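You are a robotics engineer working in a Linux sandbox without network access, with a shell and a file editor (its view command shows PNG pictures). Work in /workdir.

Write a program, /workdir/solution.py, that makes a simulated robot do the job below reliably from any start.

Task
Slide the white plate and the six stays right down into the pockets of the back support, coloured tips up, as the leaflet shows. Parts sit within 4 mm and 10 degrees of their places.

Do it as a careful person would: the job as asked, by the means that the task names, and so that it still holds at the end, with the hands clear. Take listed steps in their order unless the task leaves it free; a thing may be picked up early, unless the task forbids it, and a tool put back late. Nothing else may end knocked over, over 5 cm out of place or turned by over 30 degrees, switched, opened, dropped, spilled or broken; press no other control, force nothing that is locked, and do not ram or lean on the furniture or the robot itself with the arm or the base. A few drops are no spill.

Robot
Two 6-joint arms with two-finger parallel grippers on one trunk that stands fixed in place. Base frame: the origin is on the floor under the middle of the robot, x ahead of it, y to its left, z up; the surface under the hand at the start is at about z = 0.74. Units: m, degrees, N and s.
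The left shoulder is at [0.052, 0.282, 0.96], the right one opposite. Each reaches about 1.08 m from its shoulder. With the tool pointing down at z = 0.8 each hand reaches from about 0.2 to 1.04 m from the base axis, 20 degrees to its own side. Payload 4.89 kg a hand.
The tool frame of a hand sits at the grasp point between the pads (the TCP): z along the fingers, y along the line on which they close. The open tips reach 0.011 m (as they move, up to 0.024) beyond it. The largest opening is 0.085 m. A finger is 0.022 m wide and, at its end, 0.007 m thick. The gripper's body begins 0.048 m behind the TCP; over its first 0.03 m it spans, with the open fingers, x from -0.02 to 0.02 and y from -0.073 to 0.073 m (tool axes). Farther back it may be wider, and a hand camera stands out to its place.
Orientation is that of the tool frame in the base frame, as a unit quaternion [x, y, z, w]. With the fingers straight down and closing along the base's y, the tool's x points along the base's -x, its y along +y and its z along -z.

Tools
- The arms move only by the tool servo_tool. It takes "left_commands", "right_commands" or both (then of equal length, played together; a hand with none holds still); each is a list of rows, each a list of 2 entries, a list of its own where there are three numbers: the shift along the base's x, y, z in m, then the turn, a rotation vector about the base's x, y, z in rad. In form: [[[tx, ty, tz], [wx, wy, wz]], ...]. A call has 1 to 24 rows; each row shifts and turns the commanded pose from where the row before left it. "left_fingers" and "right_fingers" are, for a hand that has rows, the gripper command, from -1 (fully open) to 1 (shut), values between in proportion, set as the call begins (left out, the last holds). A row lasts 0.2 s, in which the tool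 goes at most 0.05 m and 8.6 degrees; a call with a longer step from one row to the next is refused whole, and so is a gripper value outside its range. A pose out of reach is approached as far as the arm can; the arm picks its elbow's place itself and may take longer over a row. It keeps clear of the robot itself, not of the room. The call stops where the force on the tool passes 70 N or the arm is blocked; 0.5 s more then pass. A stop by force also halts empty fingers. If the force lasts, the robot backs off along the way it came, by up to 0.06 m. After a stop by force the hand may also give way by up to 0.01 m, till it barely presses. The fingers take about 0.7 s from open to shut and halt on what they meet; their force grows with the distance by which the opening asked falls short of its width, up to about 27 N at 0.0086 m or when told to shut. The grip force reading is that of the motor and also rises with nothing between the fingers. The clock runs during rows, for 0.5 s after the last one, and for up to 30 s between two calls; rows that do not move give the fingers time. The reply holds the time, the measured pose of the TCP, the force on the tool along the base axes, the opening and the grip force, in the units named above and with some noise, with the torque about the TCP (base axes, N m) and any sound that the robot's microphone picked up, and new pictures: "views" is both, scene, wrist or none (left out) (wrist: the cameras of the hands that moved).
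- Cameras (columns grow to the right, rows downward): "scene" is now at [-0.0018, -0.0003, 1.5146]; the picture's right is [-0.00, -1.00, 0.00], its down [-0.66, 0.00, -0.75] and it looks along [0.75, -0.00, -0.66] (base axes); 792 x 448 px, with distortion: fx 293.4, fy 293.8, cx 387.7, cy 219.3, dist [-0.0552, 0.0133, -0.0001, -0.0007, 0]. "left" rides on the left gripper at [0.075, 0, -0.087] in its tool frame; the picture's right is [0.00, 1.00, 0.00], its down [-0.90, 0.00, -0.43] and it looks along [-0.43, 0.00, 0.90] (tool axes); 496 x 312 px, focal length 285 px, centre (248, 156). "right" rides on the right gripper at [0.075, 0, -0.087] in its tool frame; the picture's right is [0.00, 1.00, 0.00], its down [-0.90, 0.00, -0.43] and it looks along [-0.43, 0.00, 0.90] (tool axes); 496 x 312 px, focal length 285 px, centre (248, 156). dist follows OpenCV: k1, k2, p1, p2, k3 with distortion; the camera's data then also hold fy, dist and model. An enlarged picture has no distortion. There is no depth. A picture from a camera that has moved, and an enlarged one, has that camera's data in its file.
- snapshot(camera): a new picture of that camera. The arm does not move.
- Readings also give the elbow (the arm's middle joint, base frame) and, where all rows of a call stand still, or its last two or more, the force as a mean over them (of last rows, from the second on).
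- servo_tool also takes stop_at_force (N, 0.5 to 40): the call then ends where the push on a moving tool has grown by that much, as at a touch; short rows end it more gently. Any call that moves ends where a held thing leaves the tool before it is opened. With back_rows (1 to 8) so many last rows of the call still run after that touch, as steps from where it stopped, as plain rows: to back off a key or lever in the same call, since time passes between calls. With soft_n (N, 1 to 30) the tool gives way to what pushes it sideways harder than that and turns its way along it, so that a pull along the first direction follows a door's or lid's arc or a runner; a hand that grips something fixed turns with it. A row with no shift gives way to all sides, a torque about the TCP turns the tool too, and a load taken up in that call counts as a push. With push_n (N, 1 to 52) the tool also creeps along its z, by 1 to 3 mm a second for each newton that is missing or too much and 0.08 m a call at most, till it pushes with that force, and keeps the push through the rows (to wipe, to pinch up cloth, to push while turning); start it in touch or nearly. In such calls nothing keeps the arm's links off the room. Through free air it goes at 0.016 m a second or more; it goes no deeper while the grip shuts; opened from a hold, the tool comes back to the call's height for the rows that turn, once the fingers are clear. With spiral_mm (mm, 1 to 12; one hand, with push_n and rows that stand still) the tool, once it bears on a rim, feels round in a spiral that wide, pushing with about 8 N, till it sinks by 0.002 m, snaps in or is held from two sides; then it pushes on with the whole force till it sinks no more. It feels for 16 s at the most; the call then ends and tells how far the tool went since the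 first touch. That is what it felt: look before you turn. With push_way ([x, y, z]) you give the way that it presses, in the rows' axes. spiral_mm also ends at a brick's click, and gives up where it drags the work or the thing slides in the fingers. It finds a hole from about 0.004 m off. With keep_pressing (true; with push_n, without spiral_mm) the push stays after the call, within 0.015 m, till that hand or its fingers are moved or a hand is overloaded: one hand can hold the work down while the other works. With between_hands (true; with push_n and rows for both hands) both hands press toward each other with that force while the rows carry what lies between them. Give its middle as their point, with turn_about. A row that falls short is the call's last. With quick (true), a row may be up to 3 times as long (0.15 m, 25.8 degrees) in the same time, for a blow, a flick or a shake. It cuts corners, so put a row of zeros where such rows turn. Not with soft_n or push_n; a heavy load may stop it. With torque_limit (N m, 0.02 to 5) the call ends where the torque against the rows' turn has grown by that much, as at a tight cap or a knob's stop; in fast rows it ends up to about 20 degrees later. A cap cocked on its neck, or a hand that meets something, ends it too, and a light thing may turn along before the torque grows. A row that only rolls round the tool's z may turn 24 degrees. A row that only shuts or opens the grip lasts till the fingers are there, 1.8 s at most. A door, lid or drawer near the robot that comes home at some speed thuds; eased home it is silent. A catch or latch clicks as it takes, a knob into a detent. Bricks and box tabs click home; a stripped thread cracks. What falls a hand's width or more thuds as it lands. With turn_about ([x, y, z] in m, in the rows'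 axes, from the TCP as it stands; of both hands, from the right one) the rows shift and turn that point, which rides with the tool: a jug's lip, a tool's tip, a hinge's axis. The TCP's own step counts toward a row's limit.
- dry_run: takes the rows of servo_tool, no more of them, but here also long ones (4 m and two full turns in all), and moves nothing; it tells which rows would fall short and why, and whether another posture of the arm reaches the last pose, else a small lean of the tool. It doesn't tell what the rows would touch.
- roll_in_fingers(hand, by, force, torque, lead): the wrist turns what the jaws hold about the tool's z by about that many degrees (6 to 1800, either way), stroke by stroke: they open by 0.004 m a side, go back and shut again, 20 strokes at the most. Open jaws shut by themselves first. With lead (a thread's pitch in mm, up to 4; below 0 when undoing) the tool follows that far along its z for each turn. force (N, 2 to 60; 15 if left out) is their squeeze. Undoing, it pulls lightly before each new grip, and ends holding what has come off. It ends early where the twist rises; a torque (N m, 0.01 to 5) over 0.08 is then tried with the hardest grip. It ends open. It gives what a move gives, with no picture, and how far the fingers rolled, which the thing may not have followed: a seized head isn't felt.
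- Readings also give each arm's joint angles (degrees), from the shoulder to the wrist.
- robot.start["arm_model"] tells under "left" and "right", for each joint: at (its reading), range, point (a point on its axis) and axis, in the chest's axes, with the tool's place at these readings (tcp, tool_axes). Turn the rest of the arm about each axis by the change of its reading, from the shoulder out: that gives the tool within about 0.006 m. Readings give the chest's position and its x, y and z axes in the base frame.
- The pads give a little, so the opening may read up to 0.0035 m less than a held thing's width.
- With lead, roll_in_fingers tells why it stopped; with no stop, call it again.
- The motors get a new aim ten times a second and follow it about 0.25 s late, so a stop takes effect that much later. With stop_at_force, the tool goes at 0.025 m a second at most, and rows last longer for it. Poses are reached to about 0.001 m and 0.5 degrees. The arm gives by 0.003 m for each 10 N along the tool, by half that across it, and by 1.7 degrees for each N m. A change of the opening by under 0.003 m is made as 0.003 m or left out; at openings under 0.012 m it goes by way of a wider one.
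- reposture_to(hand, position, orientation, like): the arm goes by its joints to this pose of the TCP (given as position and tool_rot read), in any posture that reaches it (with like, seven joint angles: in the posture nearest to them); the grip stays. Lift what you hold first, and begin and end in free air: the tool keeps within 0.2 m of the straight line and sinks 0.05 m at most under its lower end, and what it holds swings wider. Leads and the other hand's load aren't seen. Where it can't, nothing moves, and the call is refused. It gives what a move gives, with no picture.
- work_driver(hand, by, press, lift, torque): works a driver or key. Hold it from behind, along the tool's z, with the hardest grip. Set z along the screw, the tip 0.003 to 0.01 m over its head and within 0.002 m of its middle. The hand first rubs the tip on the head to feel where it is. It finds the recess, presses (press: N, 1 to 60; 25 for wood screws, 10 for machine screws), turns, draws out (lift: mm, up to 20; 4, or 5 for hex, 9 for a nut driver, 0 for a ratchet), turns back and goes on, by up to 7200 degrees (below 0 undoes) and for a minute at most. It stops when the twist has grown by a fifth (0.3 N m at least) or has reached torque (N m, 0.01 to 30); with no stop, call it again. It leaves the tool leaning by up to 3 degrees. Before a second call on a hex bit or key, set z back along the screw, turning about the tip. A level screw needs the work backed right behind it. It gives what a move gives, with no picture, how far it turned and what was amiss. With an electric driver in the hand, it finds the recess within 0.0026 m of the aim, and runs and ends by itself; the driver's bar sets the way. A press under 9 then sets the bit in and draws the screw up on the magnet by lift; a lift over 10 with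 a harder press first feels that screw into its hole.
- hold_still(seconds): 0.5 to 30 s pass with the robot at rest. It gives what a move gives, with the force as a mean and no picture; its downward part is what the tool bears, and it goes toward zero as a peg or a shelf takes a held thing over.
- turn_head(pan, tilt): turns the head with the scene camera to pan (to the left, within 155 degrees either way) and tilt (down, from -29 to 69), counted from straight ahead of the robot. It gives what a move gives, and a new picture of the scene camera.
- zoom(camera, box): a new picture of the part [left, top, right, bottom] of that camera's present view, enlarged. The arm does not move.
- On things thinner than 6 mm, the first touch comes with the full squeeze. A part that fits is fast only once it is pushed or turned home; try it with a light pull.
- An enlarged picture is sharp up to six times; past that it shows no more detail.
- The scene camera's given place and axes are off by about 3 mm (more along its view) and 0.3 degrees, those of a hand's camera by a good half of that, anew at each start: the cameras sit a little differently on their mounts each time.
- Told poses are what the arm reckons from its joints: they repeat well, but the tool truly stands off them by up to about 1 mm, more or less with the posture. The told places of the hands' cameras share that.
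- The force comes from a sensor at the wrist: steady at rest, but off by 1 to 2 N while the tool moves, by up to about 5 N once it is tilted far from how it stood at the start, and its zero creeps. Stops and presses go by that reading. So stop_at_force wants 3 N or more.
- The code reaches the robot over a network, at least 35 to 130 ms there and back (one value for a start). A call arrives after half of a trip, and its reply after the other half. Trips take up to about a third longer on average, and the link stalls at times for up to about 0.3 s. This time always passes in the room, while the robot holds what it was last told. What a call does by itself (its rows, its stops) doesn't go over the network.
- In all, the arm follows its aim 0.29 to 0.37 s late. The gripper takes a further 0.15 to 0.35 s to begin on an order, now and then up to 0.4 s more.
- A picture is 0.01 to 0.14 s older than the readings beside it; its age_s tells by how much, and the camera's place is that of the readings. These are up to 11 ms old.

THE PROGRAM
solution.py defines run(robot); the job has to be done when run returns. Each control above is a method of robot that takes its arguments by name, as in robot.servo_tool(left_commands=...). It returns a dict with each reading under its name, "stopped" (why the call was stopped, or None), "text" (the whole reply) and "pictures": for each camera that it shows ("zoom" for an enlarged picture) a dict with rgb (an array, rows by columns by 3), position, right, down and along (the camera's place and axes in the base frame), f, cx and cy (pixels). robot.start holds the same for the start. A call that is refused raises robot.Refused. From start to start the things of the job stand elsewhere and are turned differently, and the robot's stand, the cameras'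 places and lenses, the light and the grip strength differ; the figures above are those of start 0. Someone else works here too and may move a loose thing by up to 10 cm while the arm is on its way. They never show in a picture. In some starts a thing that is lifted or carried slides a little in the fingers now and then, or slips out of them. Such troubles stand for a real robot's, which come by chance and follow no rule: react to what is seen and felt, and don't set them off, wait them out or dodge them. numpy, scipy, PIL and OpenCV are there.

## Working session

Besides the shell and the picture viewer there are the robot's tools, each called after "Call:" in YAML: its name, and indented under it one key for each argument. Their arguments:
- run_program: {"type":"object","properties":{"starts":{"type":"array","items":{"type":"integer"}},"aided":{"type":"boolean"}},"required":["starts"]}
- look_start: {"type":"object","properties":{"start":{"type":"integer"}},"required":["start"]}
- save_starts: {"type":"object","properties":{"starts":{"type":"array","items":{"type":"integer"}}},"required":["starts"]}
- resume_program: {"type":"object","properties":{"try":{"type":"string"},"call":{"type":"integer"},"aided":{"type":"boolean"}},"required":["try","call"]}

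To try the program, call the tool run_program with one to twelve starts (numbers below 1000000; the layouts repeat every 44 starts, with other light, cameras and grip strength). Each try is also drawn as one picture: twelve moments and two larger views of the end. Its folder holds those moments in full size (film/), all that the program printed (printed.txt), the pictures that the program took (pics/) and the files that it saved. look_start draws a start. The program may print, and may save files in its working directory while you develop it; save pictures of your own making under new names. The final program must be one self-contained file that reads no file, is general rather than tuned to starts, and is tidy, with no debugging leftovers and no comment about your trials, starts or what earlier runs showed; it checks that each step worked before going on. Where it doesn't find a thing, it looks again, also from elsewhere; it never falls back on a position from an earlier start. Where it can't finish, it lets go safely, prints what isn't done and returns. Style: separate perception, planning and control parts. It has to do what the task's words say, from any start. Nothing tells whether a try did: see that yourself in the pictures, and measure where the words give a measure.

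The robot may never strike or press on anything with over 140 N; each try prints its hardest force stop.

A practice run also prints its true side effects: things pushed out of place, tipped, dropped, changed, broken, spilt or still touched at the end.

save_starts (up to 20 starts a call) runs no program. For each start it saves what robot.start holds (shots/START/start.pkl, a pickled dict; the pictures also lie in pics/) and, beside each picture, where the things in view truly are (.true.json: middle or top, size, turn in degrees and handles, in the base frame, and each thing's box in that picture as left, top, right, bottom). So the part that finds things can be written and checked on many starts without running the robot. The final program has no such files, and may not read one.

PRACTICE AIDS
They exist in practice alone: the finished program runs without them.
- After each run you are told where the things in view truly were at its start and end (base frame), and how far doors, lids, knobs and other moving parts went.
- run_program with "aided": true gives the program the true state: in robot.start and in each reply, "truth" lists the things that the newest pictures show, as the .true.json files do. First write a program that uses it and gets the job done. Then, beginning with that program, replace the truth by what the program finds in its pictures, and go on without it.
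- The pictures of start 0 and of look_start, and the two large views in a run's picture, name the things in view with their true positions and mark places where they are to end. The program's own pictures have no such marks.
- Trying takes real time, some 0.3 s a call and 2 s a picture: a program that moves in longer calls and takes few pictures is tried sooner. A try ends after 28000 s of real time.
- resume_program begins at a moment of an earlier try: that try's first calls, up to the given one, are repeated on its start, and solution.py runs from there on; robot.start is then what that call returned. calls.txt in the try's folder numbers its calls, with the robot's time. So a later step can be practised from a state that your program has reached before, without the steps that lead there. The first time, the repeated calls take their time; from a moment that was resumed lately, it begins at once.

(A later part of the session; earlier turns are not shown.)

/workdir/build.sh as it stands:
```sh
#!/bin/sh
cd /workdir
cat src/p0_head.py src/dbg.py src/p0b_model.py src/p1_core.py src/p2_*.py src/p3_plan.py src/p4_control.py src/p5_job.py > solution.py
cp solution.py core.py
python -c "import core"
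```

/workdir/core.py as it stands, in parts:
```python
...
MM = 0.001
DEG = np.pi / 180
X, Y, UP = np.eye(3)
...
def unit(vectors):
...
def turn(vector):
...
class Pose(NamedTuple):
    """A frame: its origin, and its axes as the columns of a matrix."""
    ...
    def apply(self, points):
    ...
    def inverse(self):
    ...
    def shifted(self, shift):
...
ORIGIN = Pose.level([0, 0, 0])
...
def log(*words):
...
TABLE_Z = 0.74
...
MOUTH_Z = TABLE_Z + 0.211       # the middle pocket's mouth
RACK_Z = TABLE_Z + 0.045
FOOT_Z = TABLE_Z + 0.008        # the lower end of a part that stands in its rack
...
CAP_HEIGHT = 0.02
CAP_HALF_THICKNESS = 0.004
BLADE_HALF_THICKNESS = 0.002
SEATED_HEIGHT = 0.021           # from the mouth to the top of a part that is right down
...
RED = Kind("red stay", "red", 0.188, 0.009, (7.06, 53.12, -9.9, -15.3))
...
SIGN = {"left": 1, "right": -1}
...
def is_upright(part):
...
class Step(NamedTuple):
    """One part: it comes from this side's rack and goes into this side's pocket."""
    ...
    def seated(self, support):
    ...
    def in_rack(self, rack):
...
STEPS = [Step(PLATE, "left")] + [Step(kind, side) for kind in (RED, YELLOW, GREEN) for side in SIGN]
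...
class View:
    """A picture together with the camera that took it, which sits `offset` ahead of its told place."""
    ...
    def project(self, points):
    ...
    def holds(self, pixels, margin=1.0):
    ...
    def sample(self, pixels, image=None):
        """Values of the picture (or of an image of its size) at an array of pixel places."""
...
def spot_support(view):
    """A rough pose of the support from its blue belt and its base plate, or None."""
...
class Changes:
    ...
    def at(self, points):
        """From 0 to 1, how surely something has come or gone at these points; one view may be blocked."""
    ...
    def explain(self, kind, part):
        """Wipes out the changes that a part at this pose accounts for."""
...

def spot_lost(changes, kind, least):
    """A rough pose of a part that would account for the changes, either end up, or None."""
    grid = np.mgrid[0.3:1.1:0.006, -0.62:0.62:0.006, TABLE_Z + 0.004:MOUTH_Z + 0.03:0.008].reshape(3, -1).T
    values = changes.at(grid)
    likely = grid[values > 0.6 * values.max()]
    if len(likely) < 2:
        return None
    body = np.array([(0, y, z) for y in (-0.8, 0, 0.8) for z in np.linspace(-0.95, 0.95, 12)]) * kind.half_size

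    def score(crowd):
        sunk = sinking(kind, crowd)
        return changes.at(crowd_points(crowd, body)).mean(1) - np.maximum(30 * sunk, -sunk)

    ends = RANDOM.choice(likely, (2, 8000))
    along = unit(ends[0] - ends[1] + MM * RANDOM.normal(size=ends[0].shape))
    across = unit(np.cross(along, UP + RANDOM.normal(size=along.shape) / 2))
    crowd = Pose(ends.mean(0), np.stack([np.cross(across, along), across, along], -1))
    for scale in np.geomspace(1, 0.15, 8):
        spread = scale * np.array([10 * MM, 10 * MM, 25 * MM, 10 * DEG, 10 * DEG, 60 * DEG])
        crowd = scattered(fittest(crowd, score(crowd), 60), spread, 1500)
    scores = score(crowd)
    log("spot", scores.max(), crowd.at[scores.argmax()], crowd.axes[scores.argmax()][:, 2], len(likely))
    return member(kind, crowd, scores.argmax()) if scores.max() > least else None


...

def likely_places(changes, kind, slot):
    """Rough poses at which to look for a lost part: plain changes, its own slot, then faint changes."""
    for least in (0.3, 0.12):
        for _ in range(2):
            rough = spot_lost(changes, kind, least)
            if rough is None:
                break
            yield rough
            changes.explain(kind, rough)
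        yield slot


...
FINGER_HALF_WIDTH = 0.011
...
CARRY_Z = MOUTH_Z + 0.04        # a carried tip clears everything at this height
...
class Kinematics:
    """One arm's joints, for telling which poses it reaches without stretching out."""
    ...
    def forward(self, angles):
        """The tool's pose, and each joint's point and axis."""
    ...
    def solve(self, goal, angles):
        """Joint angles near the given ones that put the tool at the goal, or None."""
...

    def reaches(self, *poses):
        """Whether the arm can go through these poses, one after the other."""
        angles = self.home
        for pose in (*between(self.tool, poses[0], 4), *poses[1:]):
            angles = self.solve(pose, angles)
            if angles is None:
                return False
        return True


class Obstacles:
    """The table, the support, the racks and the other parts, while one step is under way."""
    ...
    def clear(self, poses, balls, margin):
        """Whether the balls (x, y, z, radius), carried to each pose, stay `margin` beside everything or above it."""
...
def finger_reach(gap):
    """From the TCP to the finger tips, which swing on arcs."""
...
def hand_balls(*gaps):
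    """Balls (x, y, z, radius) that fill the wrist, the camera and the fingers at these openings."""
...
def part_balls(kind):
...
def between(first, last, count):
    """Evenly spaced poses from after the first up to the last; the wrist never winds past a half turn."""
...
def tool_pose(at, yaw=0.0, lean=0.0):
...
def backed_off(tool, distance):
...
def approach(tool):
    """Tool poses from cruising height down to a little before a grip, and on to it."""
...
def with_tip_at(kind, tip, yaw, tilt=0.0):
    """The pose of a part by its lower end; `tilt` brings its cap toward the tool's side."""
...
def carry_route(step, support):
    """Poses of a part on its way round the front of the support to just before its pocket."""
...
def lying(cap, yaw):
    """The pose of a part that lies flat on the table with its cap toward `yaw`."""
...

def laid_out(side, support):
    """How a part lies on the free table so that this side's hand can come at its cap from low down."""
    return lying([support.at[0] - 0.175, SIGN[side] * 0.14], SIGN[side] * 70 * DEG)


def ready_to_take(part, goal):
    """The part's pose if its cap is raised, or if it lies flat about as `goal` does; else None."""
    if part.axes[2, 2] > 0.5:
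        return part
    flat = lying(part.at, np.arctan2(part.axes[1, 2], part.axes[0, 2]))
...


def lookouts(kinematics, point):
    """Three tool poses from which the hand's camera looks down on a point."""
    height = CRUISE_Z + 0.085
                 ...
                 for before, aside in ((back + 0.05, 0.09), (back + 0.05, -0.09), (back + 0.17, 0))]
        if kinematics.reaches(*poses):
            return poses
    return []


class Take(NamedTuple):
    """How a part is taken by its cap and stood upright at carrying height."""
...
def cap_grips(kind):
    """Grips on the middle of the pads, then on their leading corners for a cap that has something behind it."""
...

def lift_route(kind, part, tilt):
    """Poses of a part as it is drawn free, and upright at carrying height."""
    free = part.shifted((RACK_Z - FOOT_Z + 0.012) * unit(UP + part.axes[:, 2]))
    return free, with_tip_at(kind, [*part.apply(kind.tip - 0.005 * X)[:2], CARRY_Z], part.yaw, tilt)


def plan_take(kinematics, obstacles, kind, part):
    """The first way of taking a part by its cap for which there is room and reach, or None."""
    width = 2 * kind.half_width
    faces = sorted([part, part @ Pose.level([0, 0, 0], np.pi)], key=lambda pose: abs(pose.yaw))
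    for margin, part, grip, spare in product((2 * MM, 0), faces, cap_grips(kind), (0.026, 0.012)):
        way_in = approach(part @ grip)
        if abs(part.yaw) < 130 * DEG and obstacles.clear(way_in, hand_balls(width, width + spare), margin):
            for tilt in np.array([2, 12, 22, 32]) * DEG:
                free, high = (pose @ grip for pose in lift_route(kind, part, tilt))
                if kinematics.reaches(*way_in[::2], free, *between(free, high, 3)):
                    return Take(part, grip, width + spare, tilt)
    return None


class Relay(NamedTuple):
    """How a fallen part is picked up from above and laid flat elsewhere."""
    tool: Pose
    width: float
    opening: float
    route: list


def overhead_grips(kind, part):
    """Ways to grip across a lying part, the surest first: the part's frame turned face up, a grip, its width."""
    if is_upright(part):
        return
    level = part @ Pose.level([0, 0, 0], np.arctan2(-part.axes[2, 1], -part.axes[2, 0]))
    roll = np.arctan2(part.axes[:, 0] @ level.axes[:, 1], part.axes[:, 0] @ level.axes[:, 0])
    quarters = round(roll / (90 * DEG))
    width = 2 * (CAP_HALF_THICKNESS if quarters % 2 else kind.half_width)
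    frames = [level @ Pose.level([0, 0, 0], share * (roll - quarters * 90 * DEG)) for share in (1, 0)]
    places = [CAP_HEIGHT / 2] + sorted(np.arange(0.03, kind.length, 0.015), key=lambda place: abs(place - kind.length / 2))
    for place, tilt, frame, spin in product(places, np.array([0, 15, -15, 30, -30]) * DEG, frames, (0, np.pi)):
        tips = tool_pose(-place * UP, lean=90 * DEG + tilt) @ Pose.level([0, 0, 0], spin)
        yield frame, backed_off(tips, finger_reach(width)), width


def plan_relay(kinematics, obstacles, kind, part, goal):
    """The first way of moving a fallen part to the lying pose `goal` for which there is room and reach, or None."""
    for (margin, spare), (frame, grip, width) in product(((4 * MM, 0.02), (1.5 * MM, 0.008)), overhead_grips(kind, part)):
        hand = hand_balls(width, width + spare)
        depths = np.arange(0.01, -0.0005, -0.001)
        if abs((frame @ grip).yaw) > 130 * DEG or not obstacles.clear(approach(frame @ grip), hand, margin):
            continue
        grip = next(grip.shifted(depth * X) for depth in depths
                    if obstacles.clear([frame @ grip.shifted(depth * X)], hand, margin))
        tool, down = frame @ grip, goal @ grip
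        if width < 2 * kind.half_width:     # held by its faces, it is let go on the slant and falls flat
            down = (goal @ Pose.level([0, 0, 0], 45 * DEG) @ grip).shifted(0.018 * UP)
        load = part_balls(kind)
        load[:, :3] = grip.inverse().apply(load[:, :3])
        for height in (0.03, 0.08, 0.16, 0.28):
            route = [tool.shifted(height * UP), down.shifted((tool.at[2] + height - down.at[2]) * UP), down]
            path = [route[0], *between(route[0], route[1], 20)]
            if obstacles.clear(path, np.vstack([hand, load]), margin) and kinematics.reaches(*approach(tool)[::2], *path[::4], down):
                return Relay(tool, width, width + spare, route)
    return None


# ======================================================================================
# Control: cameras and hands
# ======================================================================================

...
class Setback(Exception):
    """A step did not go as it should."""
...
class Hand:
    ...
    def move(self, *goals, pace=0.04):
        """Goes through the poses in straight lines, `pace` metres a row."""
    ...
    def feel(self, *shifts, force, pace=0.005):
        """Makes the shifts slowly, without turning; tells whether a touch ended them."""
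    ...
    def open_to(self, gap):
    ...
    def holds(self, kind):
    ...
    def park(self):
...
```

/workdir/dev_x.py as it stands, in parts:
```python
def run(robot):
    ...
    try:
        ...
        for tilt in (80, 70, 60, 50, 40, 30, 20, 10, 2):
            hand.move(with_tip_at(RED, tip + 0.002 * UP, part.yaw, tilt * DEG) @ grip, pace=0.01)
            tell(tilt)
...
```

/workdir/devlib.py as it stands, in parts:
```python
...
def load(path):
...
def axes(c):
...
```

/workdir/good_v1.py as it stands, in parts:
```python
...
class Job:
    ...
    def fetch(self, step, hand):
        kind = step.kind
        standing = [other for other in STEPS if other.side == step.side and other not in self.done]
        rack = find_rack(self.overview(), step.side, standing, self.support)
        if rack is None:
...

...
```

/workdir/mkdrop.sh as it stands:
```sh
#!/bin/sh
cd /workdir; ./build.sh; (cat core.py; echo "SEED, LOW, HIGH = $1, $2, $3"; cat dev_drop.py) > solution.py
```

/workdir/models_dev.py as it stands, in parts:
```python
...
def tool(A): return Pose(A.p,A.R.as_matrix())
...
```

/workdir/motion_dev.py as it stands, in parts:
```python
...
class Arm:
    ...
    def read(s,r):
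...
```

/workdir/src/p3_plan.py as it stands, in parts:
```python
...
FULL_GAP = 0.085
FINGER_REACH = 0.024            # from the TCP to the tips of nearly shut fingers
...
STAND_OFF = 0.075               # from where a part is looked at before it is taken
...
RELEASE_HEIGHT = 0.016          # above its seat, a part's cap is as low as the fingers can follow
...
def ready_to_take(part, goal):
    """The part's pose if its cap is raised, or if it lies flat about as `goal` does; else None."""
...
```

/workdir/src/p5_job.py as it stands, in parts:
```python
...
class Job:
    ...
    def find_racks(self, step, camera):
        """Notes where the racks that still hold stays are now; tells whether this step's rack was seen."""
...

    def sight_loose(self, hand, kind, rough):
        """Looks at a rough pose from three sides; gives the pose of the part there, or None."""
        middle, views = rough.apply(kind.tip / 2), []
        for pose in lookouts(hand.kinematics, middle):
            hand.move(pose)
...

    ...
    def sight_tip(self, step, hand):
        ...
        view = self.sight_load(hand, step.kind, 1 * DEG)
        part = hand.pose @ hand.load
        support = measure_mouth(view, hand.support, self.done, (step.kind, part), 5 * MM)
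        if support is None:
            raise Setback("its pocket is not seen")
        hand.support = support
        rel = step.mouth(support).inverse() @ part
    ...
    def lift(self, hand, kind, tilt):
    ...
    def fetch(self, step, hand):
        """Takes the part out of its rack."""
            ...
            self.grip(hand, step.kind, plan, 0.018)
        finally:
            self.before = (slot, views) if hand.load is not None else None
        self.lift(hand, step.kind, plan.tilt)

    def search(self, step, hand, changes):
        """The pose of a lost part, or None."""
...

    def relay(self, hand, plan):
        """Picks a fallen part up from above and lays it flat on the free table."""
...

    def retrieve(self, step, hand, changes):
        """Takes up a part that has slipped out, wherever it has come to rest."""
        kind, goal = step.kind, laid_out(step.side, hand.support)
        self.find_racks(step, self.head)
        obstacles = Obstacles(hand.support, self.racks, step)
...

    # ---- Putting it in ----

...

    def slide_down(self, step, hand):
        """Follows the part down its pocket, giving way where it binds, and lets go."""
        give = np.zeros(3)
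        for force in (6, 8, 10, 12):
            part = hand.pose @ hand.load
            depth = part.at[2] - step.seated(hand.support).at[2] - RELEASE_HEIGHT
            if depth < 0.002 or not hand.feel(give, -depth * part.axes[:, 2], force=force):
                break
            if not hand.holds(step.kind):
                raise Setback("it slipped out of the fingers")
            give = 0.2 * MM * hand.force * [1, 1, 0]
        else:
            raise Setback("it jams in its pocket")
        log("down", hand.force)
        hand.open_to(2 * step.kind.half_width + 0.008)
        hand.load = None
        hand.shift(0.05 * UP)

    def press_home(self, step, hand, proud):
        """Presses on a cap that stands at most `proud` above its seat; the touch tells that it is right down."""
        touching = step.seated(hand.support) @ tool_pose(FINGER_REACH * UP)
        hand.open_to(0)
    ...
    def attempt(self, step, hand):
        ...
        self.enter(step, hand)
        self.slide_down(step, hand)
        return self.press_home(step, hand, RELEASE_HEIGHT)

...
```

Call:
resume_program:
  try: "018_start5"
  call: 262
  aided: true

```text
start 5: the program ran to its end; ended at 410 s after 29 calls; force stops 0; side effects: ls stay2 is still touched; picture: runs/023_start5/film.png
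truly, at the start (base frame, m): lumbar plate middle [0.931, 0.292, 0.849], turned -58.0 degrees; red tipped stay middle [0.842, 0.238, 0.842], turned -58.0 degrees; red tipped stay middle [0.769, -0.317, 0.842], turned -81.0 degrees; yellow tipped stay middle [0.798, 0.211, 0.829], turned -58.0 degrees; yellow tipped stay middle [0.718, -0.326, 0.829], turned -81.0 degrees; green tipped stay middle [0.667, -0.334, 0.815], turned -81.0 degrees; green tipped stay middle [0.887, 0.266, 0.815], turned -58.0 degrees; short stay holder middle [0.72, -0.325, 0.762], turned -81.0 degrees
truly, at the end (base frame, m): lumbar plate middle [0.66, -0.05, 0.871], turned 91.0 degrees; red tipped stay middle [0.666, 0.003, 0.868], turned 74.0 degrees; red tipped stay middle [0.393, 0.091, 1.147], turned -60.0 degrees; yellow tipped stay middle [0.797, 0.21, 0.829], turned -58.0 degrees; yellow tipped stay middle [0.718, -0.326, 0.829], turned -81.0 degrees; green tipped stay middle [0.667, -0.334, 0.815], turned -81.0 degrees; green tipped stay middle [0.891, 0.268, 0.815], turned -58.0 degrees
80 [0.36  0.172 0.765] 0.008 [([0.666, 0.003, 0.868], 0), ([0.343, 0.201, 0.741], 58)]
70 [0.36  0.172 0.765] 0.0076 [([0.666, 0.003, 0.868], 0), ([0.343, 0.201, 0.741], 58)]
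60 [0.363 0.171 0.77 ] 0.0076 [([0.666, 0.003, 0.868], 0), ([0.346, 0.201, 0.745], 58)]
50 [0.368 0.174 0.851] 0.0071 [([0.666, 0.003, 0.868], 0), ([0.352, 0.208, 0.831], 66)]
40 [0.372 0.158 0.878] 0.0071 [([0.666, 0.003, 0.868], 0), ([0.354, 0.195, 0.866], 77)]
30 [0.382 0.136 0.898] 0.0071 [([0.666, 0.003, 0.868], 0), ([0.363, 0.173, 0.893], 86)]
20 [0.391 0.108 0.915] 0.0071 [([0.666, 0.003, 0.868], 0), ([0.373, 0.147, 0.917], 96)]
10 [0.402 0.079 0.925] 0.0071 [([0.666, 0.003, 0.868], 0), ([0.383, 0.116, 0.935], 106)]
2 [0.411 0.056 0.932] 0.0071 [([0.666, 0.003, 0.868], 0), ([0.393, 0.092, 0.947], 114)]
up [0.411 0.056 0.982] 0.0071 [([0.666, 0.003, 0.868], 0), ([0.393, 0.091, 0.997], 114)]
up [0.411 0.056 1.032] 0.0071 [([0.666, 0.003, 0.868], 0), ([0.393, 0.091, 1.047], 114)]
up [0.411 0.056 1.082] 0.0071 [([0.666, 0.003, 0.868], 0), ([0.393, 0.091, 1.097], 114)]
up [0.411 0.056 1.131] 0.0071 [([0.666, 0.003, 0.868], 0), ([0.393, 0.091, 1.147], 114)]
```

```bash
cd /workdir && cat runs/023_start5/printed.txt | cut -c1-200
```

```text
80 [0.36  0.172 0.765] 0.008 [([0.666, 0.003, 0.868], 0), ([0.343, 0.201, 0.741], 58)]
70 [0.36  0.172 0.765] 0.0076 [([0.666, 0.003, 0.868], 0), ([0.343, 0.201, 0.741], 58)]
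60 [0.363 0.171 0.77 ] 0.0076 [([0.666, 0.003, 0.868], 0), ([0.346, 0.201, 0.745], 58)]
50 [0.368 0.174 0.851] 0.0071 [([0.666, 0.003, 0.868], 0), ([0.352, 0.208, 0.831], 66)]
40 [0.372 0.158 0.878] 0.0071 [([0.666, 0.003, 0.868], 0), ([0.354, 0.195, 0.866], 77)]
30 [0.382 0.136 0.898] 0.0071 [([0.666, 0.003, 0.868], 0), ([0.363, 0.173, 0.893], 86)]
20 [0.391 0.108 0.915] 0.0071 [([0.666, 0.003, 0.868], 0), ([0.373, 0.147, 0.917], 96)]
10 [0.402 0.079 0.925] 0.0071 [([0.666, 0.003, 0.868], 0), ([0.383, 0.116, 0.935], 106)]
2 [0.411 0.056 0.932] 0.0071 [([0.666, 0.003, 0.868], 0), ([0.393, 0.092, 0.947], 114)]
up [0.411 0.056 0.982] 0.0071 [([0.666, 0.003, 0.868], 0), ([0.393, 0.091, 0.997], 114)]
up [0.411 0.056 1.032] 0.0071 [([0.666, 0.003, 0.868], 0), ([0.393, 0.091, 1.047], 114)]
up [0.411 0.056 1.082] 0.0071 [([0.666, 0.003, 0.868], 0), ([0.393, 0.091, 1.097], 114)]
up [0.411 0.056 1.131] 0.0071 [([0.666, 0.003, 0.868], 0), ([0.393, 0.091, 1.147], 114)]
```

View /workdir/runs/023_start5/film.png

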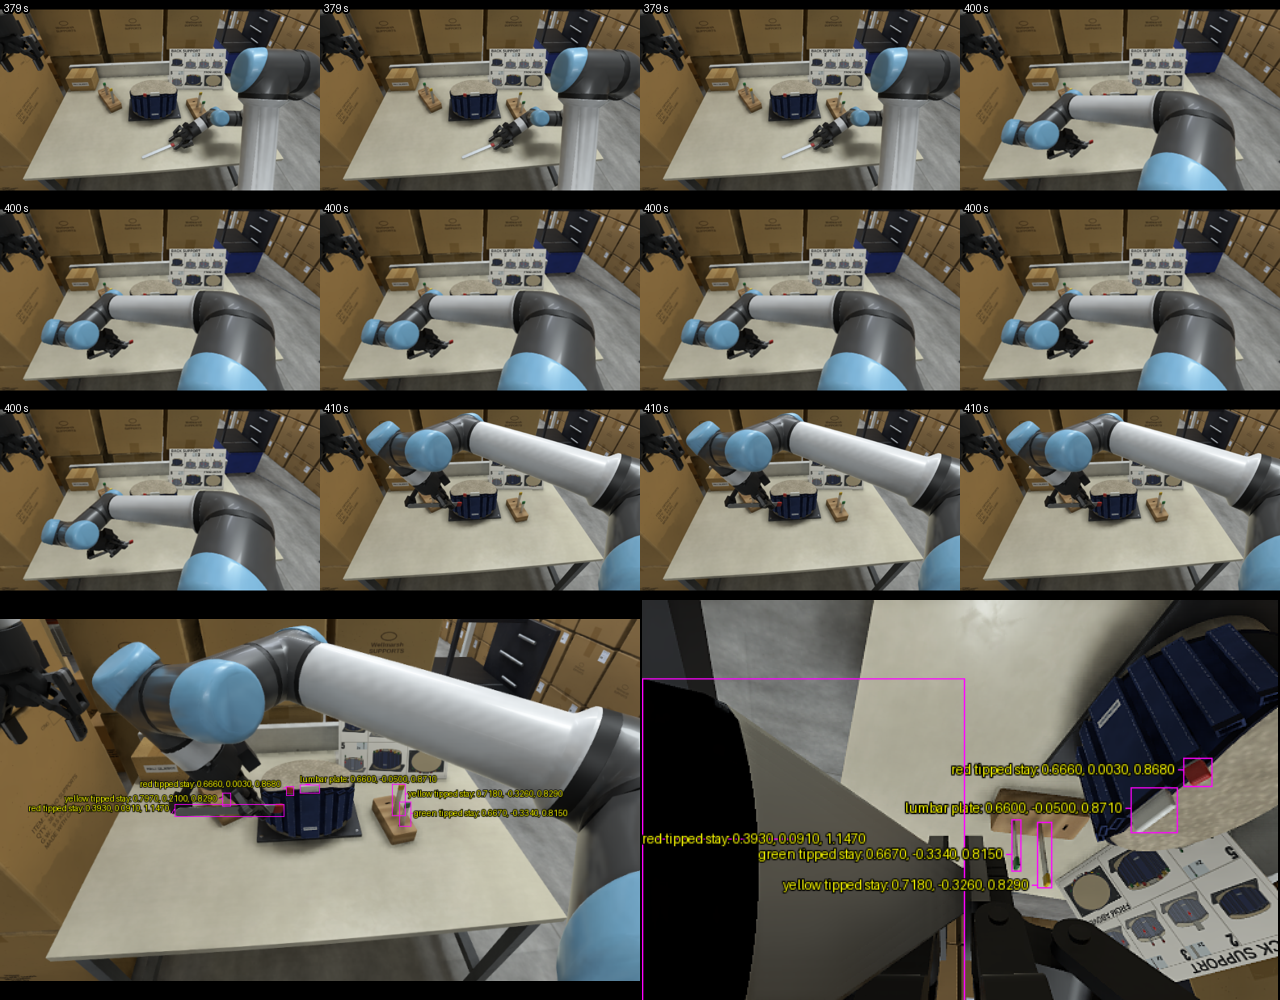

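```bash
cd /workdir && cat runs/023_start5/calls.txt | tail -32 | head -12; cat runs/023_start5/log.txt; grep -n "def with_tip_at" -A3 solution.py
```

```text
260 378.9 s servo_tool
261 378.9 s snapshot
262 379.0 s zoom
263 379.0 s snapshot
264 381.4 s servo_tool
265 387.0 s servo_tool
266 389.8 s servo_tool
267 389.9 s snapshot
268 390.8 s servo_tool
269 390.8 s snapshot
270 391.9 s servo_tool
271 392.0 s snapshot
890:def with_tip_at(kind, tip, yaw, tilt=0.0):
891-    """The pose of a part by its lower end; `tilt` brings its cap toward the tool's side."""
892-    return Pose(np.array(tip, float), turn(yaw * UP) @ turn(-tilt * Y)) @ Pose.level(-kind.tip)
893-cat: runs/023_start5/log.txt: No such file or directory
```

```bash
cd /workdir && sed -i 's/part.yaw, tilt \* DEG/part.yaw, -tilt * DEG/' dev_x.py; (cat core.py; cat dev_x.py) > solution.py
```

```text
(no output)
```

Call:
resume_program:
  try: "018_start5"
  call: 262
  aided: true

```text
start 5: the program ran to its end; ended at 404 s after 28 calls; force stops 0; side effects: ls stay2 is still touched; picture: runs/024_start5/film.png
truly, at the start (base frame, m): lumbar plate middle [0.931, 0.292, 0.849], turned -58.0 degrees; red tipped stay middle [0.842, 0.238, 0.842], turned -58.0 degrees; red tipped stay middle [0.769, -0.317, 0.842], turned -81.0 degrees; yellow tipped stay middle [0.798, 0.211, 0.829], turned -58.0 degrees; yellow tipped stay middle [0.718, -0.326, 0.829], turned -81.0 degrees; green tipped stay middle [0.667, -0.334, 0.815], turned -81.0 degrees; green tipped stay middle [0.887, 0.266, 0.815], turned -58.0 degrees; short stay holder middle [0.72, -0.325, 0.762], turned -81.0 degrees
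truly, at the end (base frame, m): lumbar plate middle [0.66, -0.05, 0.871], turned 91.0 degrees; red tipped stay middle [0.666, 0.003, 0.868], turned 74.0 degrees; red tipped stay middle [0.423, 0.027, 1.037], turned 21.0 degrees; yellow tipped stay middle [0.797, 0.21, 0.829], turned -58.0 degrees; yellow tipped stay middle [0.718, -0.326, 0.829], turned -81.0 degrees; green tipped stay middle [0.667, -0.334, 0.815], turned -81.0 degrees; green tipped stay middle [0.891, 0.268, 0.815], turned -58.0 degrees
80 [ 0.483 -0.136  0.793] 0.0181 [([0.666, 0.003, 0.868], 0), ([0.453, -0.052, 0.761], 80)]
70 [ 0.479 -0.126  0.824] 0.0181 [([0.666, 0.003, 0.868], 0), ([0.452, -0.048, 0.776], 69)]
60 [ 0.474 -0.11   0.853] 0.0181 [([0.666, 0.003, 0.868], 0), ([0.45, -0.042, 0.792], 60)]
50 [ 0.466 -0.091  0.877] 0.0181 [([0.666, 0.003, 0.868], 0), ([0.445, -0.034, 0.804], 49)]
40 [ 0.457 -0.067  0.899] 0.0181 [([0.666, 0.003, 0.868], 0), ([0.442, -0.022, 0.817], 39)]
30 [ 0.448 -0.04   0.915] 0.0181 [([0.666, 0.003, 0.868], 0), ([0.438, -0.01, 0.825], 29)]
20 [ 0.436 -0.012  0.927] 0.0181 [([0.666, 0.003, 0.868], 0), ([0.433, 0.0, 0.831], 18)]
10 [0.425 0.019 0.932] 0.0181 [([0.666, 0.003, 0.868], 0), ([0.427, 0.016, 0.835], 8)]
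2 [0.416 0.044 0.932] 0.0181 [([0.666, 0.003, 0.868], 0), ([0.423, 0.027, 0.837], 0)]
up [0.416 0.043 0.982] 0.0181 [([0.666, 0.003, 0.868], 0), ([0.423, 0.027, 0.887], 0)]
up [0.416 0.044 1.033] 0.0181 [([0.666, 0.003, 0.868], 0), ([0.423, 0.027, 0.937], 0)]
up [0.416 0.043 1.082] 0.0181 [([0.666, 0.003, 0.868], 0), ([0.423, 0.027, 0.987], 0)]
up [0.416 0.043 1.133] 0.0181 [([0.666, 0.003, 0.868], 0), ([0.423, 0.027, 1.037], 0)]
```

```bash
cd /workdir && cat > t_tmp.py <<'EOF'
from core import *
import pickle,core
core.log=lambda *a:None
st=pickle.load(open('shots/0/start.pkl','rb'))
for side in SIGN:
    K=Kinematics(st,side); tool,pts,ax=K.forward(K.home); print(side,tool.at); print(np.c_[pts,ax])
for s in range(20):
    st=pickle.load(open(f'shots/{s}/start.pkl','rb'))
    v=View(st['pictures']['scene']); sup=spot_support(v)
    xs=np.arange(0.25,0.55,0.002); out=[]
    for y in (-0.2,0,0.2):
        g=v.sample(v.project(np.c_[xs,xs*0+y,xs*0+TABLE_Z])).mean(1)
        out.append(xs[np.argmax(np.diff(g))])
    print(s,sup.at[:2],round(sup.yaw/DEG,1),np.array(out))
EOF
python t_tmp.py
```

```text
left [0.563 0.256 1.183]
[[ 0.06   0.42   0.96   0.     0.    -1.   ]
 [ 0.052  0.282  0.96   0.06   0.998  0.   ]
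 [ 0.082  0.412  1.384  0.06   0.998  0.   ]
 [ 0.471  0.388  1.425 -0.06  -0.998  0.   ]
 [ 0.463  0.262  1.425  0.998 -0.06   0.001]
 [ 0.563  0.256  1.325 -0.001  0.     1.   ]]
right [ 0.532 -0.176  1.181]
[[ 0.06  -0.42   0.96   0.     0.     1.   ]
 [ 0.029 -0.285  0.96  -0.22   0.976  0.   ]
 [ 0.081 -0.408  1.384 -0.22   0.976  0.   ]
 [ 0.462 -0.322  1.423  0.22  -0.976  0.   ]
 [ 0.434 -0.198  1.423 -0.976 -0.22  -0.001]
 [ 0.532 -0.176  1.323  0.001  0.001 -1.   ]]
0 [ 0.659 -0.006] -0.0 [0.35 0.35 0.35]
1 [0.659 0.051] -0.0 [0.34 0.34 0.35]
2 [ 0.658 -0.051] -0.0 [0.34 0.34 0.34]
3 [0.648 0.142] -0.0 [0.334 0.334 0.332]
4 [ 0.702 -0.   ] -0.0 [0.382 0.394 0.384]
5 [ 0.652 -0.047] -0.0 [0.346 0.344 0.344]
6 [0.663 0.093] -0.0 [0.354 0.352 0.352]
7 [0.652 0.096] -0.0 [0.336 0.336 0.336]
8 [0.654 0.056] -0.0 [0.338 0.336 0.346]
9 [ 0.661 -0.051] -0.0 [0.352 0.352 0.352]
10 [0.703 0.002] -0.0 [0.396 0.396 0.382]
11 [ 0.66  -0.054] -0.0 [0.352 0.342 0.352]
12 [0.657 0.102] -0.0 [0.338 0.346 0.336]
13 [0.655 0.098] -0.0 [0.336 0.346 0.346]
14 [0.656 0.052] -0.0 [0.346 0.346 0.518]
15 [0.658 0.142] -0.0 [0.35 0.35 0.35]
16 [0.658 0.054] -0.0 [0.34  0.348 0.338]
17 [0.665 0.047] -0.0 [0.348 0.346 0.354]
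18 [0.715 0.104] -0.0 [0.408 0.406 0.406]
19 [0.661 0.054] -0.0 [0.352 0.352 0.354]
```

```bash
cd /workdir && cp -r src src_v2 && python - <<'EOF'
import re
p='src/p3_plan.py'; s=open(p).read()

s=s.replace('''    def reaches(self, *poses):
        """Whether the arm can go through these poses, one after the other."""
        angles = self.home
        for pose in (*between(self.tool, poses[0], 4), *poses[1:]):
            angles = self.solve(pose, angles)
            if angles is None:
                return False
        return True
''','''    def reaches(self, obstacles, *poses):
        """Whether the arm can go through these poses, one after the other, with its wrist joints clear."""
        angles, wrist = self.home, []
        for pose in (*between(self.tool, poses[0], 4), *poses[1:]):
            angles = self.solve(pose, angles)
            if angles is None:
                return False
            wrist += [(*point, 0.07) for point in self.forward(angles)[1][3:5]]
        return obstacles.clear([ORIGIN], np.array(wrist), 0)
''')

a=s.index('def laid_out(side, support):'); b=s.index('def ready_to_take')
s=s[:a]+s[b:]

s=s.replace('def lookouts(kinematics, point):','def lookouts(kinematics, obstacles, point):').replace('if kinematics.reaches(*poses):','if kinematics.reaches(obstacles, *poses):')

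a=s.index('def lift_route('); b=s.index('class Relay(')
s=s[:a]+'''def lift_route(kind, part, tilt):
    """Poses of a part as it is drawn free, or stood up on its tip if it lies, and then at carrying height."""
    tip = part.apply(kind.tip)
    high = with_tip_at(kind, [*part.apply(kind.tip - 0.005 * X)[:2], CARRY_Z], part.yaw, tilt)
    if part.axes[2, 2] > 0.5:
        return [part.shifted((RACK_Z - FOOT_Z + 0.012) * unit(UP + part.axes[:, 2])), high]
    return [with_tip_at(kind, tip + 0.003 * UP, part.yaw, angle * DEG) for angle in range(-85, 0, 10)] + [high]


def plan_take(kinematics, obstacles, kind, part, margins=(2 * MM, 0)):
    """The first way of taking a part by its cap for which there is room and reach, or None."""
    width = 2 * kind.half_width
    faces = sorted([part, part @ Pose.level([0, 0, 0], np.pi)], key=lambda pose: abs(pose.yaw))
    for margin, part, grip, spare in product(margins, faces, cap_grips(kind), (0.026, 0.012)):
        way_in = approach(part @ grip)
        if abs(part.yaw) < 130 * DEG and obstacles.clear(way_in, hand_balls(width, width + spare), margin):
            for tilt in np.array([2, 12, 22, 32]) * DEG:
                *rising, high = (pose @ grip for pose in lift_route(kind, part, tilt))
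                if kinematics.reaches(obstacles, *way_in[::2], *rising, *between(rising[-1], high, 3)):
                    return Take(part, grip, width + spare, tilt)
    return None


def lay_place(kinematics, obstacles, step, support):
    """Where to lay a part on the free table so that its hand can come at its cap from low down."""
    sign = SIGN[step.side]
    places = [lying([support.at[0] - before, sign * aside], sign * yaw * DEG)
              for (before, yaw), aside in product(((0.175, 70), (0.2, 70), (0.22, 80)), (0.14, 0.07, 0.21, 0))]
    return next((place for place in places if plan_take(kinematics, obstacles, step.kind, place, [0.02])), places[-1])


'''+s[b:]

a=s.index('def overhead_grips(')
s=s[:a]+'''def overhead_grips(kind, part):
    """Ways to grip across a lying part, the surest first: the part's frame turned face up, a grip, its width."""
    if is_upright(part):
        return
    level = part @ Pose.level([0, 0, 0], np.arctan2(-part.axes[2, 1], -part.axes[2, 0]))
    roll = np.arctan2(part.axes[:, 0] @ level.axes[:, 1], part.axes[:, 0] @ level.axes[:, 0])
    quarters = round(roll / (90 * DEG))
    width = 2 * (CAP_HALF_THICKNESS if quarters % 2 else kind.half_width)
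    slant = roll - quarters * 90 * DEG
    frames = [level] if abs(slant) * width / 2 < CAP_HALF_THICKNESS else [level @ Pose.level([0, 0, 0], slant), level]
    places = [CAP_HEIGHT / 2] + sorted(np.arange(0.03, kind.length, 0.015), key=lambda place: abs(place - kind.length / 2))
    for tilt, place, frame, way, spin in product(np.array([0, 15, 30, 45, 60]) * DEG, places, frames, (1, -1), (0, np.pi)):
        if tilt or way > 0:
            tips = tool_pose(-place * UP, lean=90 * DEG + way * tilt) @ Pose.level([0, 0, 0], spin)
            corner = FINGER_HALF_WIDTH * np.sin(tilt) * X
            yield frame, backed_off(tips, finger_reach(width)).shifted(-corner), width


def put_down(kind, goal, grip, width):
    """The tool's pose for letting go; a part that is held by its faces is let go on the slant and falls flat."""
    if width == 2 * kind.half_width:
        return goal @ grip
    slanted = [(goal @ Pose.level([0, 0, 0], way * 45 * DEG) @ grip).shifted(0.018 * UP) for way in (1, -1)]
    return max(slanted, key=lambda tool: tool.axes[0, 2])


def plan_relay(kinematics, obstacles, kind, part, goal):
    """The first way of moving a fallen part to the lying pose `goal` for which there is room and reach, or None."""
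    for (margin, spare), (frame, grip, width) in product(((4 * MM, 0.02), (1.5 * MM, 0.008)), overhead_grips(kind, part)):
        hand = hand_balls(width, width + spare)
        depths = np.arange(0.01, -0.0005, -0.001)
        if abs((frame @ grip).yaw) > 130 * DEG or not obstacles.clear(approach(frame @ grip), hand, margin):
            continue
        grip = next(grip.shifted(depth * X) for depth in depths
                    if obstacles.clear([frame @ grip.shifted(depth * X)], hand, margin))
        tool, down = frame @ grip, put_down(kind, goal, grip, width)
        load = part_balls(kind)
        load[:, :3] = grip.inverse().apply(load[:, :3])
        for height in (0.03, 0.08, 0.16, 0.28):
            route = [tool.shifted(height * UP), down.shifted((tool.at[2] + height - down.at[2]) * UP), down]
            path = [route[0], *between(route[0], route[1], 20), *between(route[1], down.shifted(0.02 * UP), 4)]
            if (obstacles.clear(path, np.vstack([hand, load]), margin)
                    and kinematics.reaches(obstacles, *approach(tool)[::2], *path[::4], down)):
                return Relay(tool, width, width + spare, route)
    return None
'''
open(p,'w').write(s)

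p='src/p2_lost.py'; s=open(p).read()
a=s.index('def likely_places(')
s=s[:a]+'''def likely_places(changes, kind):
    """Rough poses at which to look for a lost part, the plainest change first."""
    for _ in range(4):
        rough = spot_lost(changes, kind)
        if rough is None:
            return
        yield rough
        changes.explain(kind, rough)


'''
s=s.replace('def spot_lost(changes, kind, least):','def spot_lost(changes, kind):').replace('if scores.max() > least else None','if scores.max() > 0.12 else None')
open(p,'w').write(s)
EOF
./build.sh
cat > t_relay.py <<'EOF'
from core import *
import pickle,json,glob,time,core,sys,collections
core.log=lambda *a:None
def scene(s):
    st=pickle.load(open(f'shots/{s}/start.pkl','rb'))
    v=View(st['pictures']['scene'])
    sup=spot_support(v)
    sup=Pose.level([0.66 if sup.at[0]<0.685 else 0.71,round(sup.at[1]*20)/20,MOUTH_Z])
    T=json.load(open(glob.glob(f'shots/{s}/pics/*scene.true.json')[0]))
    T=T['things'];racks={}
    for side in SIGN:
        P={t['name'].split()[0]:np.array(t['centre']) for t in T if SIGN[side]*(t['centre'][1]-sup.at[1])>0}
        if 'red' not in P or 'yellow' not in P: return None
        d=P['red']-P['yellow'];yaw=np.arctan2(d[1],d[0])
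        r=Pose.level([0,0,RACK_Z],yaw);c=Step(RED,side).in_rack(r).apply(RED.tip/2)
        racks[side]=r.shifted((P['red']-c)*[1,1,0])
    return st,sup,racks
def one(s):
    rng=np.random.default_rng(s); res=[]
    sc=scene(s)
    if sc is None: return []
    st,sup,racks=sc
    K={side:Kinematics(st,side) for side in SIGN}
    for step in STEPS:
        ob=Obstacles(sup,racks,step);k=K[step.side]
        goal=lay_place(k,ob,step,sup)
        take=plan_take(k,ob,step.kind,step.in_rack(racks[step.side]))
        for n in range(2):
            while True:
                way=[step.in_rack(racks[step.side]).at]+[p.at for p in carry_route(step,sup)]
                i=rng.integers(2);c=way[i]+rng.uniform()*(way[i+1]-way[i])+rng.normal(size=3)*0.04
                yaw=rng.uniform(-np.pi,np.pi);d=np.array([np.cos(yaw),np.sin(yaw),0])
                part=lying(c+d*step.kind.length*rng.uniform(0.5,1),yaw)
                b=part_balls(step.kind);b[:,3]=0.001
                if ob.clear([part],b,0): break
            t0=time.time();p=plan_relay(k,ob,step.kind,part,goal)
            alt=None
            if p is None and 'plan_rake' in globals(): alt=plan_rake(k,ob,step.kind,part)
            res.append((s,str(step),take is not None,tuple(np.round([sup.at[0]-goal.at[0],goal.at[1]],3)),plan_take(k,ob,step.kind,goal) is not None,p is not None,time.time()-t0,sup.inverse().apply(part.at)[:2],sup.inverse().apply(part.apply(step.kind.tip))[:2],alt is not None))
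    return res
if __name__=='__main__':
    from multiprocessing import Pool
    R=sum(Pool(8).map(one,range(20)),[])
    print('take',np.mean([r[2] for r in R]),'goal ok',np.mean([r[4] for r in R]),'relay',np.mean([r[5] for r in R]),'time',np.mean([r[6] for r in R]),max(r[6] for r in R))
    print(collections.Counter(r[3] for r in R))
    for r in R:
        if not r[5]: print(r[0],r[1],r[7],r[8],r[9])
EOF
nproc; time OMP_NUM_THREADS=1 python t_relay.py
```

```text
2
take 1.0 goal ok 0.9857142857142858 relay 0.9642857142857143 time 0.3218347804886954 11.651185512542725
Counter({(np.float64(0.175), np.float64(0.14)): 112, (np.float64(0.175), np.float64(-0.14)): 102, (np.float64(0.22), np.float64(0.14)): 16, (np.float64(0.175), np.float64(0.21)): 12, (np.float64(0.175), np.float64(-0.21)): 10, (np.float64(0.2), np.float64(-0.14)): 8, (np.float64(0.175), np.float64(0.0)): 6, (np.float64(0.22), np.float64(0.0)): 4, (np.float64(0.175), np.float64(0.07)): 4, (np.float64(0.2), np.float64(0.07)): 4, (np.float64(0.22), np.float64(0.07)): 2})
3 right red stay [ 0.233 -0.182] [ 0.045 -0.177] False
4 right red stay [-0.024  0.157] [-0.013 -0.031] False
6 right red stay [-0.027 -0.193] [ 0.15  -0.254] False
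6 left green stay [-0.029 -0.067] [-0.011  0.066] False
7 white plate [-0.034 -0.082] [-0.03  0.12] False
8 left red stay [0.261 0.2  ] [0.074 0.191] False
8 right red stay [-0.025  0.141] [-0.035 -0.047] False
11 white plate [0.36  0.222] [0.158 0.207] False
15 left green stay [0.244 0.246] [0.114 0.207] False
19 right yellow stay [-0.033  0.019] [-0.028 -0.143] False
real	0m20.732s
user	0m39.334s
sys	0m0.389s
```

```bash
cd /workdir && python - <<'EOF'
p='src/p3_plan.py'; s=open(p).read()
s=s.replace('''    return next((place for place in places if plan_take(kinematics, obstacles, step.kind, place, [0.02])), places[-1])
''','''    return next((place for margin, place in product((0.02, 0.005), places)
                 if plan_take(kinematics, obstacles, step.kind, place, [margin])), places[0])
''')
s=s.rstrip()+'''


class Drag(NamedTuple):
    """How shut finger tips bear on a part that they cannot get round, and draw it into the open."""
    tool: Pose
    shift: np.ndarray


def plan_drag(kinematics, obstacles, kind, part):
    """The first way of dragging a part for which there is room and reach, or None."""
    places = sorted(np.arange(0.01, kind.length, 0.015), key=lambda place: abs(place - kind.length / 2))
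    for heading, lean, place in product(np.array([0, 30, -30, 60, -60, 90, -90]) * DEG, (25 * DEG, 45 * DEG, 0), places):
        edge = Pose.level([-FINGER_HALF_WIDTH * np.sign(lean), 0, -FINGER_REACH])
        tool = tool_pose(part.apply(-place * UP) + BLADE_HALF_THICKNESS * UP, heading, lean) @ edge
        shift = -0.07 * turn(heading * UP) @ X
        path = [*approach(tool), *between(tool, tool.shifted(shift), 5)]
        if obstacles.clear(path, hand_balls(0), 3 * MM) and kinematics.reaches(obstacles, *path[::3]):
            return Drag(tool, shift)
    return None


'''
open(p,'w').write(s)

p='src/p5_job.py'; s=open(p).read()
s=s.replace('''    def sight_loose(self, hand, kind, rough):''','''    def sight_loose(self, hand, obstacles, kind, rough):''').replace('lookouts(hand.kinematics, middle)','lookouts(hand.kinematics, obstacles, middle)')
s=s.replace('''        part = hand.pose @ hand.load
        free, high = lift_route(kind, part, tilt)
        hand.shift(free.at - part.at, pace=0.01)
        hand.move(high @ hand.load.inverse(), pace=0.03)
''','''        *rising, high = (part @ hand.load.inverse() for part in lift_route(kind, hand.pose @ hand.load, tilt))
        hand.move(*rising, pace=0.01)
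        hand.move(high, pace=0.03)
''')
s=s.replace('''        finally:
            self.before = (slot, views) if hand.load is not None else None
''','''        finally:
            if hand.load is not None:
                self.before = (slot, views)
''')
a=s.index('    def search(self'); b=s.index('    def relay(self')
s=s[:a]+'''    def search(self, step, hand, obstacles, changes):
        """The pose of a lost part, or None if it is not seen outside its slot."""
        kind, slot = step.kind, step.in_rack(self.racks[step.side])
        changes.explain(kind, self.before[0])
        for rough in likely_places(changes, kind):
            part = self.sight_loose(hand, obstacles, kind, rough)
            if part is not None:
                in_slot = all(np.linalg.norm(part.apply(end) - slot.apply(end)) < 0.02 for end in (kind.cap, kind.tip))
                return None if in_slot else part
        return None

'''+s[b:]
a=s.index('    def retrieve(self'); b=s.index('    # ---- Putting it in')
s=s[:a]+'''    def drag(self, hand, plan):
        """Bears lightly on a fallen part and draws it into the open."""
        hand.open_to(0)
        hand.move(approach(plan.tool)[0], backed_off(plan.tool, STAND_OFF), backed_off(plan.tool, 0.02))
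        if hand.feel(plan.tool.at - hand.pose.at, -0.005 * UP, force=4):
            hand.move(hand.pose.shifted(-MM * UP), hand.pose.shifted(plan.shift - MM * UP), pace=0.006)
        hand.move(backed_off(hand.pose, STAND_OFF), approach(hand.pose)[0], pace=0.02)
        hand.open_to(FULL_GAP)

    def retrieve(self, step, hand, changes):
        """Takes up a part that has slipped out, wherever it has come to rest."""
        self.find_racks(step, self.head)
        kind, arm, obstacles = step.kind, hand.kinematics, Obstacles(hand.support, self.racks, step)
        part = self.search(step, hand, obstacles, changes)
        if part is None:
            hand.park()
            return self.fetch(step, hand)
        goal = lay_place(arm, obstacles, step, hand.support)
        for _ in range(4):
            ready = ready_to_take(part, goal)
            if plan := ready and plan_take(arm, obstacles, kind, ready):
                log("NOTE take", plan.part.at, plan.grip.at / MM, plan.opening, plan.tilt / DEG)
                self.grip(hand, kind, plan, 0.006)
                return self.lift(hand, kind, plan.tilt)
            if plan := plan_relay(arm, obstacles, kind, part, goal):
                log("NOTE relay", part.inverse().apply(plan.tool.at) / MM, plan.tool.axes[:, 2], plan.width, plan.opening, plan.route[0].at[2] - plan.tool.at[2])
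                self.relay(hand, plan)
                part = self.sight_loose(hand, obstacles, kind, goal)
            elif plan := plan_drag(arm, obstacles, kind, part):
                log("NOTE drag", plan.tool.at, plan.tool.axes[:, 2], plan.shift)
                self.drag(hand, plan)
                part = self.sight_loose(hand, obstacles, kind, part.shifted(plan.shift))
            if plan is None or part is None:
                break
        raise Setback("the hand cannot get at it" if plan is None else "it is not where it was put")

'''+s[b:]

a=s.index('    def slide_down(self'); b=s.index('    def press_home(self')
s=s[:a]+'''    def slide_down(self, step, hand):
        """Follows the part down its pocket, giving way where it binds, and lets go; gives its height above its seat."""
        give, seat = np.zeros(3), step.seated(hand.support)
        for force in (6, 8, 10, 12):
            part = hand.pose @ hand.load
            depth = part.at[2] - seat.at[2] - RELEASE_HEIGHT
            if depth < 0.002 or not hand.feel(give, -depth * part.axes[:, 2], force=force):
                break
            if not hand.holds(step.kind):
                raise Setback("it slipped out of the fingers")
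            give = 0.2 * MM * (hand.force - hand.rest_force) * [1, 1, 0]
        proud = (hand.pose @ hand.load).at[2] - seat.at[2]
        if proud + SEATED_HEIGHT > step.kind.length - 0.03:
            raise Setback("it jams at the mouth of its pocket")
        log("down", hand.force, proud)
        hand.open_to(2 * step.kind.half_width + 0.008)
        hand.load = None
        hand.shift(0.05 * UP)
        return proud

'''+s[b:]
s=s.replace('(hand.force - hand.rest_force)','hand.force')
s=s.replace('''        self.slide_down(step, hand)
        return self.press_home(step, hand, RELEASE_HEIGHT)''','''        return self.press_home(step, hand, self.slide_down(step, hand))''')
s=s.replace('''        kind, goal = step.kind, laid_out(step.side, hand.support)
        upright =''','''        kind = step.kind
        goal = lay_place(hand.kinematics, Obstacles(hand.support, self.racks, step), step, hand.support)
        upright =''')
open(p,'w').write(s)
EOF
./build.sh; sed -i "s/plan_rake/plan_drag/g" t_relay.py; OMP_NUM_THREADS=1 python t_relay.py
```

```text
take 1.0 goal ok 1.0 relay 0.9642857142857143 time 0.3247385731765202 12.548895120620728
Counter({(np.float64(0.175), np.float64(0.14)): 112, (np.float64(0.175), np.float64(-0.14)): 102, (np.float64(0.22), np.float64(0.14)): 20, (np.float64(0.175), np.float64(0.21)): 12, (np.float64(0.175), np.float64(-0.21)): 10, (np.float64(0.2), np.float64(-0.14)): 8, (np.float64(0.175), np.float64(0.0)): 6, (np.float64(0.175), np.float64(0.07)): 4, (np.float64(0.2), np.float64(0.07)): 4, (np.float64(0.22), np.float64(0.07)): 2})
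3 right red stay [ 0.233 -0.182] [ 0.045 -0.177] False
4 right red stay [-0.024  0.157] [-0.013 -0.031] True
6 right red stay [-0.027 -0.193] [ 0.15  -0.254] True
6 left green stay [-0.029 -0.067] [-0.011  0.066] True
7 white plate [-0.034 -0.082] [-0.03  0.12] True
8 left red stay [0.261 0.2  ] [0.074 0.191] False
8 right red stay [-0.025  0.141] [-0.035 -0.047] True
11 white plate [0.36  0.222] [0.158 0.207] False
15 left green stay [0.244 0.246] [0.114 0.207] False
19 right yellow stay [-0.033  0.019] [-0.028 -0.143] True
```

```bash
cd /workdir && python - <<'EOF'
p='src/p3_plan.py'; s=open(p).read()
a=s.index('    for heading, lean, place in product(np.array([0, 30')
s=s[:a]+'''    headings = np.array([0, 30, -30, 60, -60, 90, -90]) * DEG
    for way, heading, lean, place in product(headings[:5], headings, np.array([25, 45, 10]) * DEG, places):
        tips = tool_pose(part.apply(-place * UP) + BLADE_HALF_THICKNESS * UP, heading, lean)
        tool, shift = tips @ Pose.level([-FINGER_HALF_WIDTH, 0, -FINGER_REACH]), -0.07 * turn(way * UP) @ X
        path = [*approach(tool), *between(tool, tool.shifted(shift), 5)]
        if obstacles.clear(path, hand, 3 * MM) and kinematics.reaches(obstacles, *path[::3]):
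            return Drag(tool, shift)
    return None


'''
s=s.replace('''    headings = np.array([0, 30, -30, 60, -60, 90, -90]) * DEG
''','''    hand, headings = hand_balls(0), np.array([0, 30, -30, 60, -60, 90, -90]) * DEG
''')
open(p,'w').write(s)
EOF
./build.sh; OMP_NUM_THREADS=1 python t_relay.py | tail -10; python - <<'EOF'
import sys; sys.path.insert(0,'/workdir')
from core import *
t=tool_pose([0,0,0],0,25*DEG)@Pose.level([-FINGER_HALF_WIDTH, 0, -FINGER_REACH])
print(t.apply([[0.011,0,FINGER_REACH],[-0.011,0,FINGER_REACH]]), t.axes)
EOF
```

```text
3 right red stay [ 0.233 -0.182] [ 0.045 -0.177] False
4 right red stay [-0.024  0.157] [-0.013 -0.031] True
6 right red stay [-0.027 -0.193] [ 0.15  -0.254] True
6 left green stay [-0.029 -0.067] [-0.011  0.066] True
7 white plate [-0.034 -0.082] [-0.03  0.12] True
8 left red stay [0.261 0.2  ] [0.074 0.191] False
8 right red stay [-0.025  0.141] [-0.035 -0.047] True
11 white plate [0.36  0.222] [0.158 0.207] True
15 left green stay [0.244 0.246] [0.114 0.207] True
19 right yellow stay [-0.033  0.019] [-0.028 -0.143] True
[[0.    0.    0.   ]
 [0.02  0.    0.009]] [[-0.906  0.     0.423]
 [ 0.     1.     0.   ]
 [-0.423  0.    -0.906]]
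```

```bash
cd /workdir && ./mkdrop.sh 2 8 34 && python -c "import solution"
```

```text
(no output)
```

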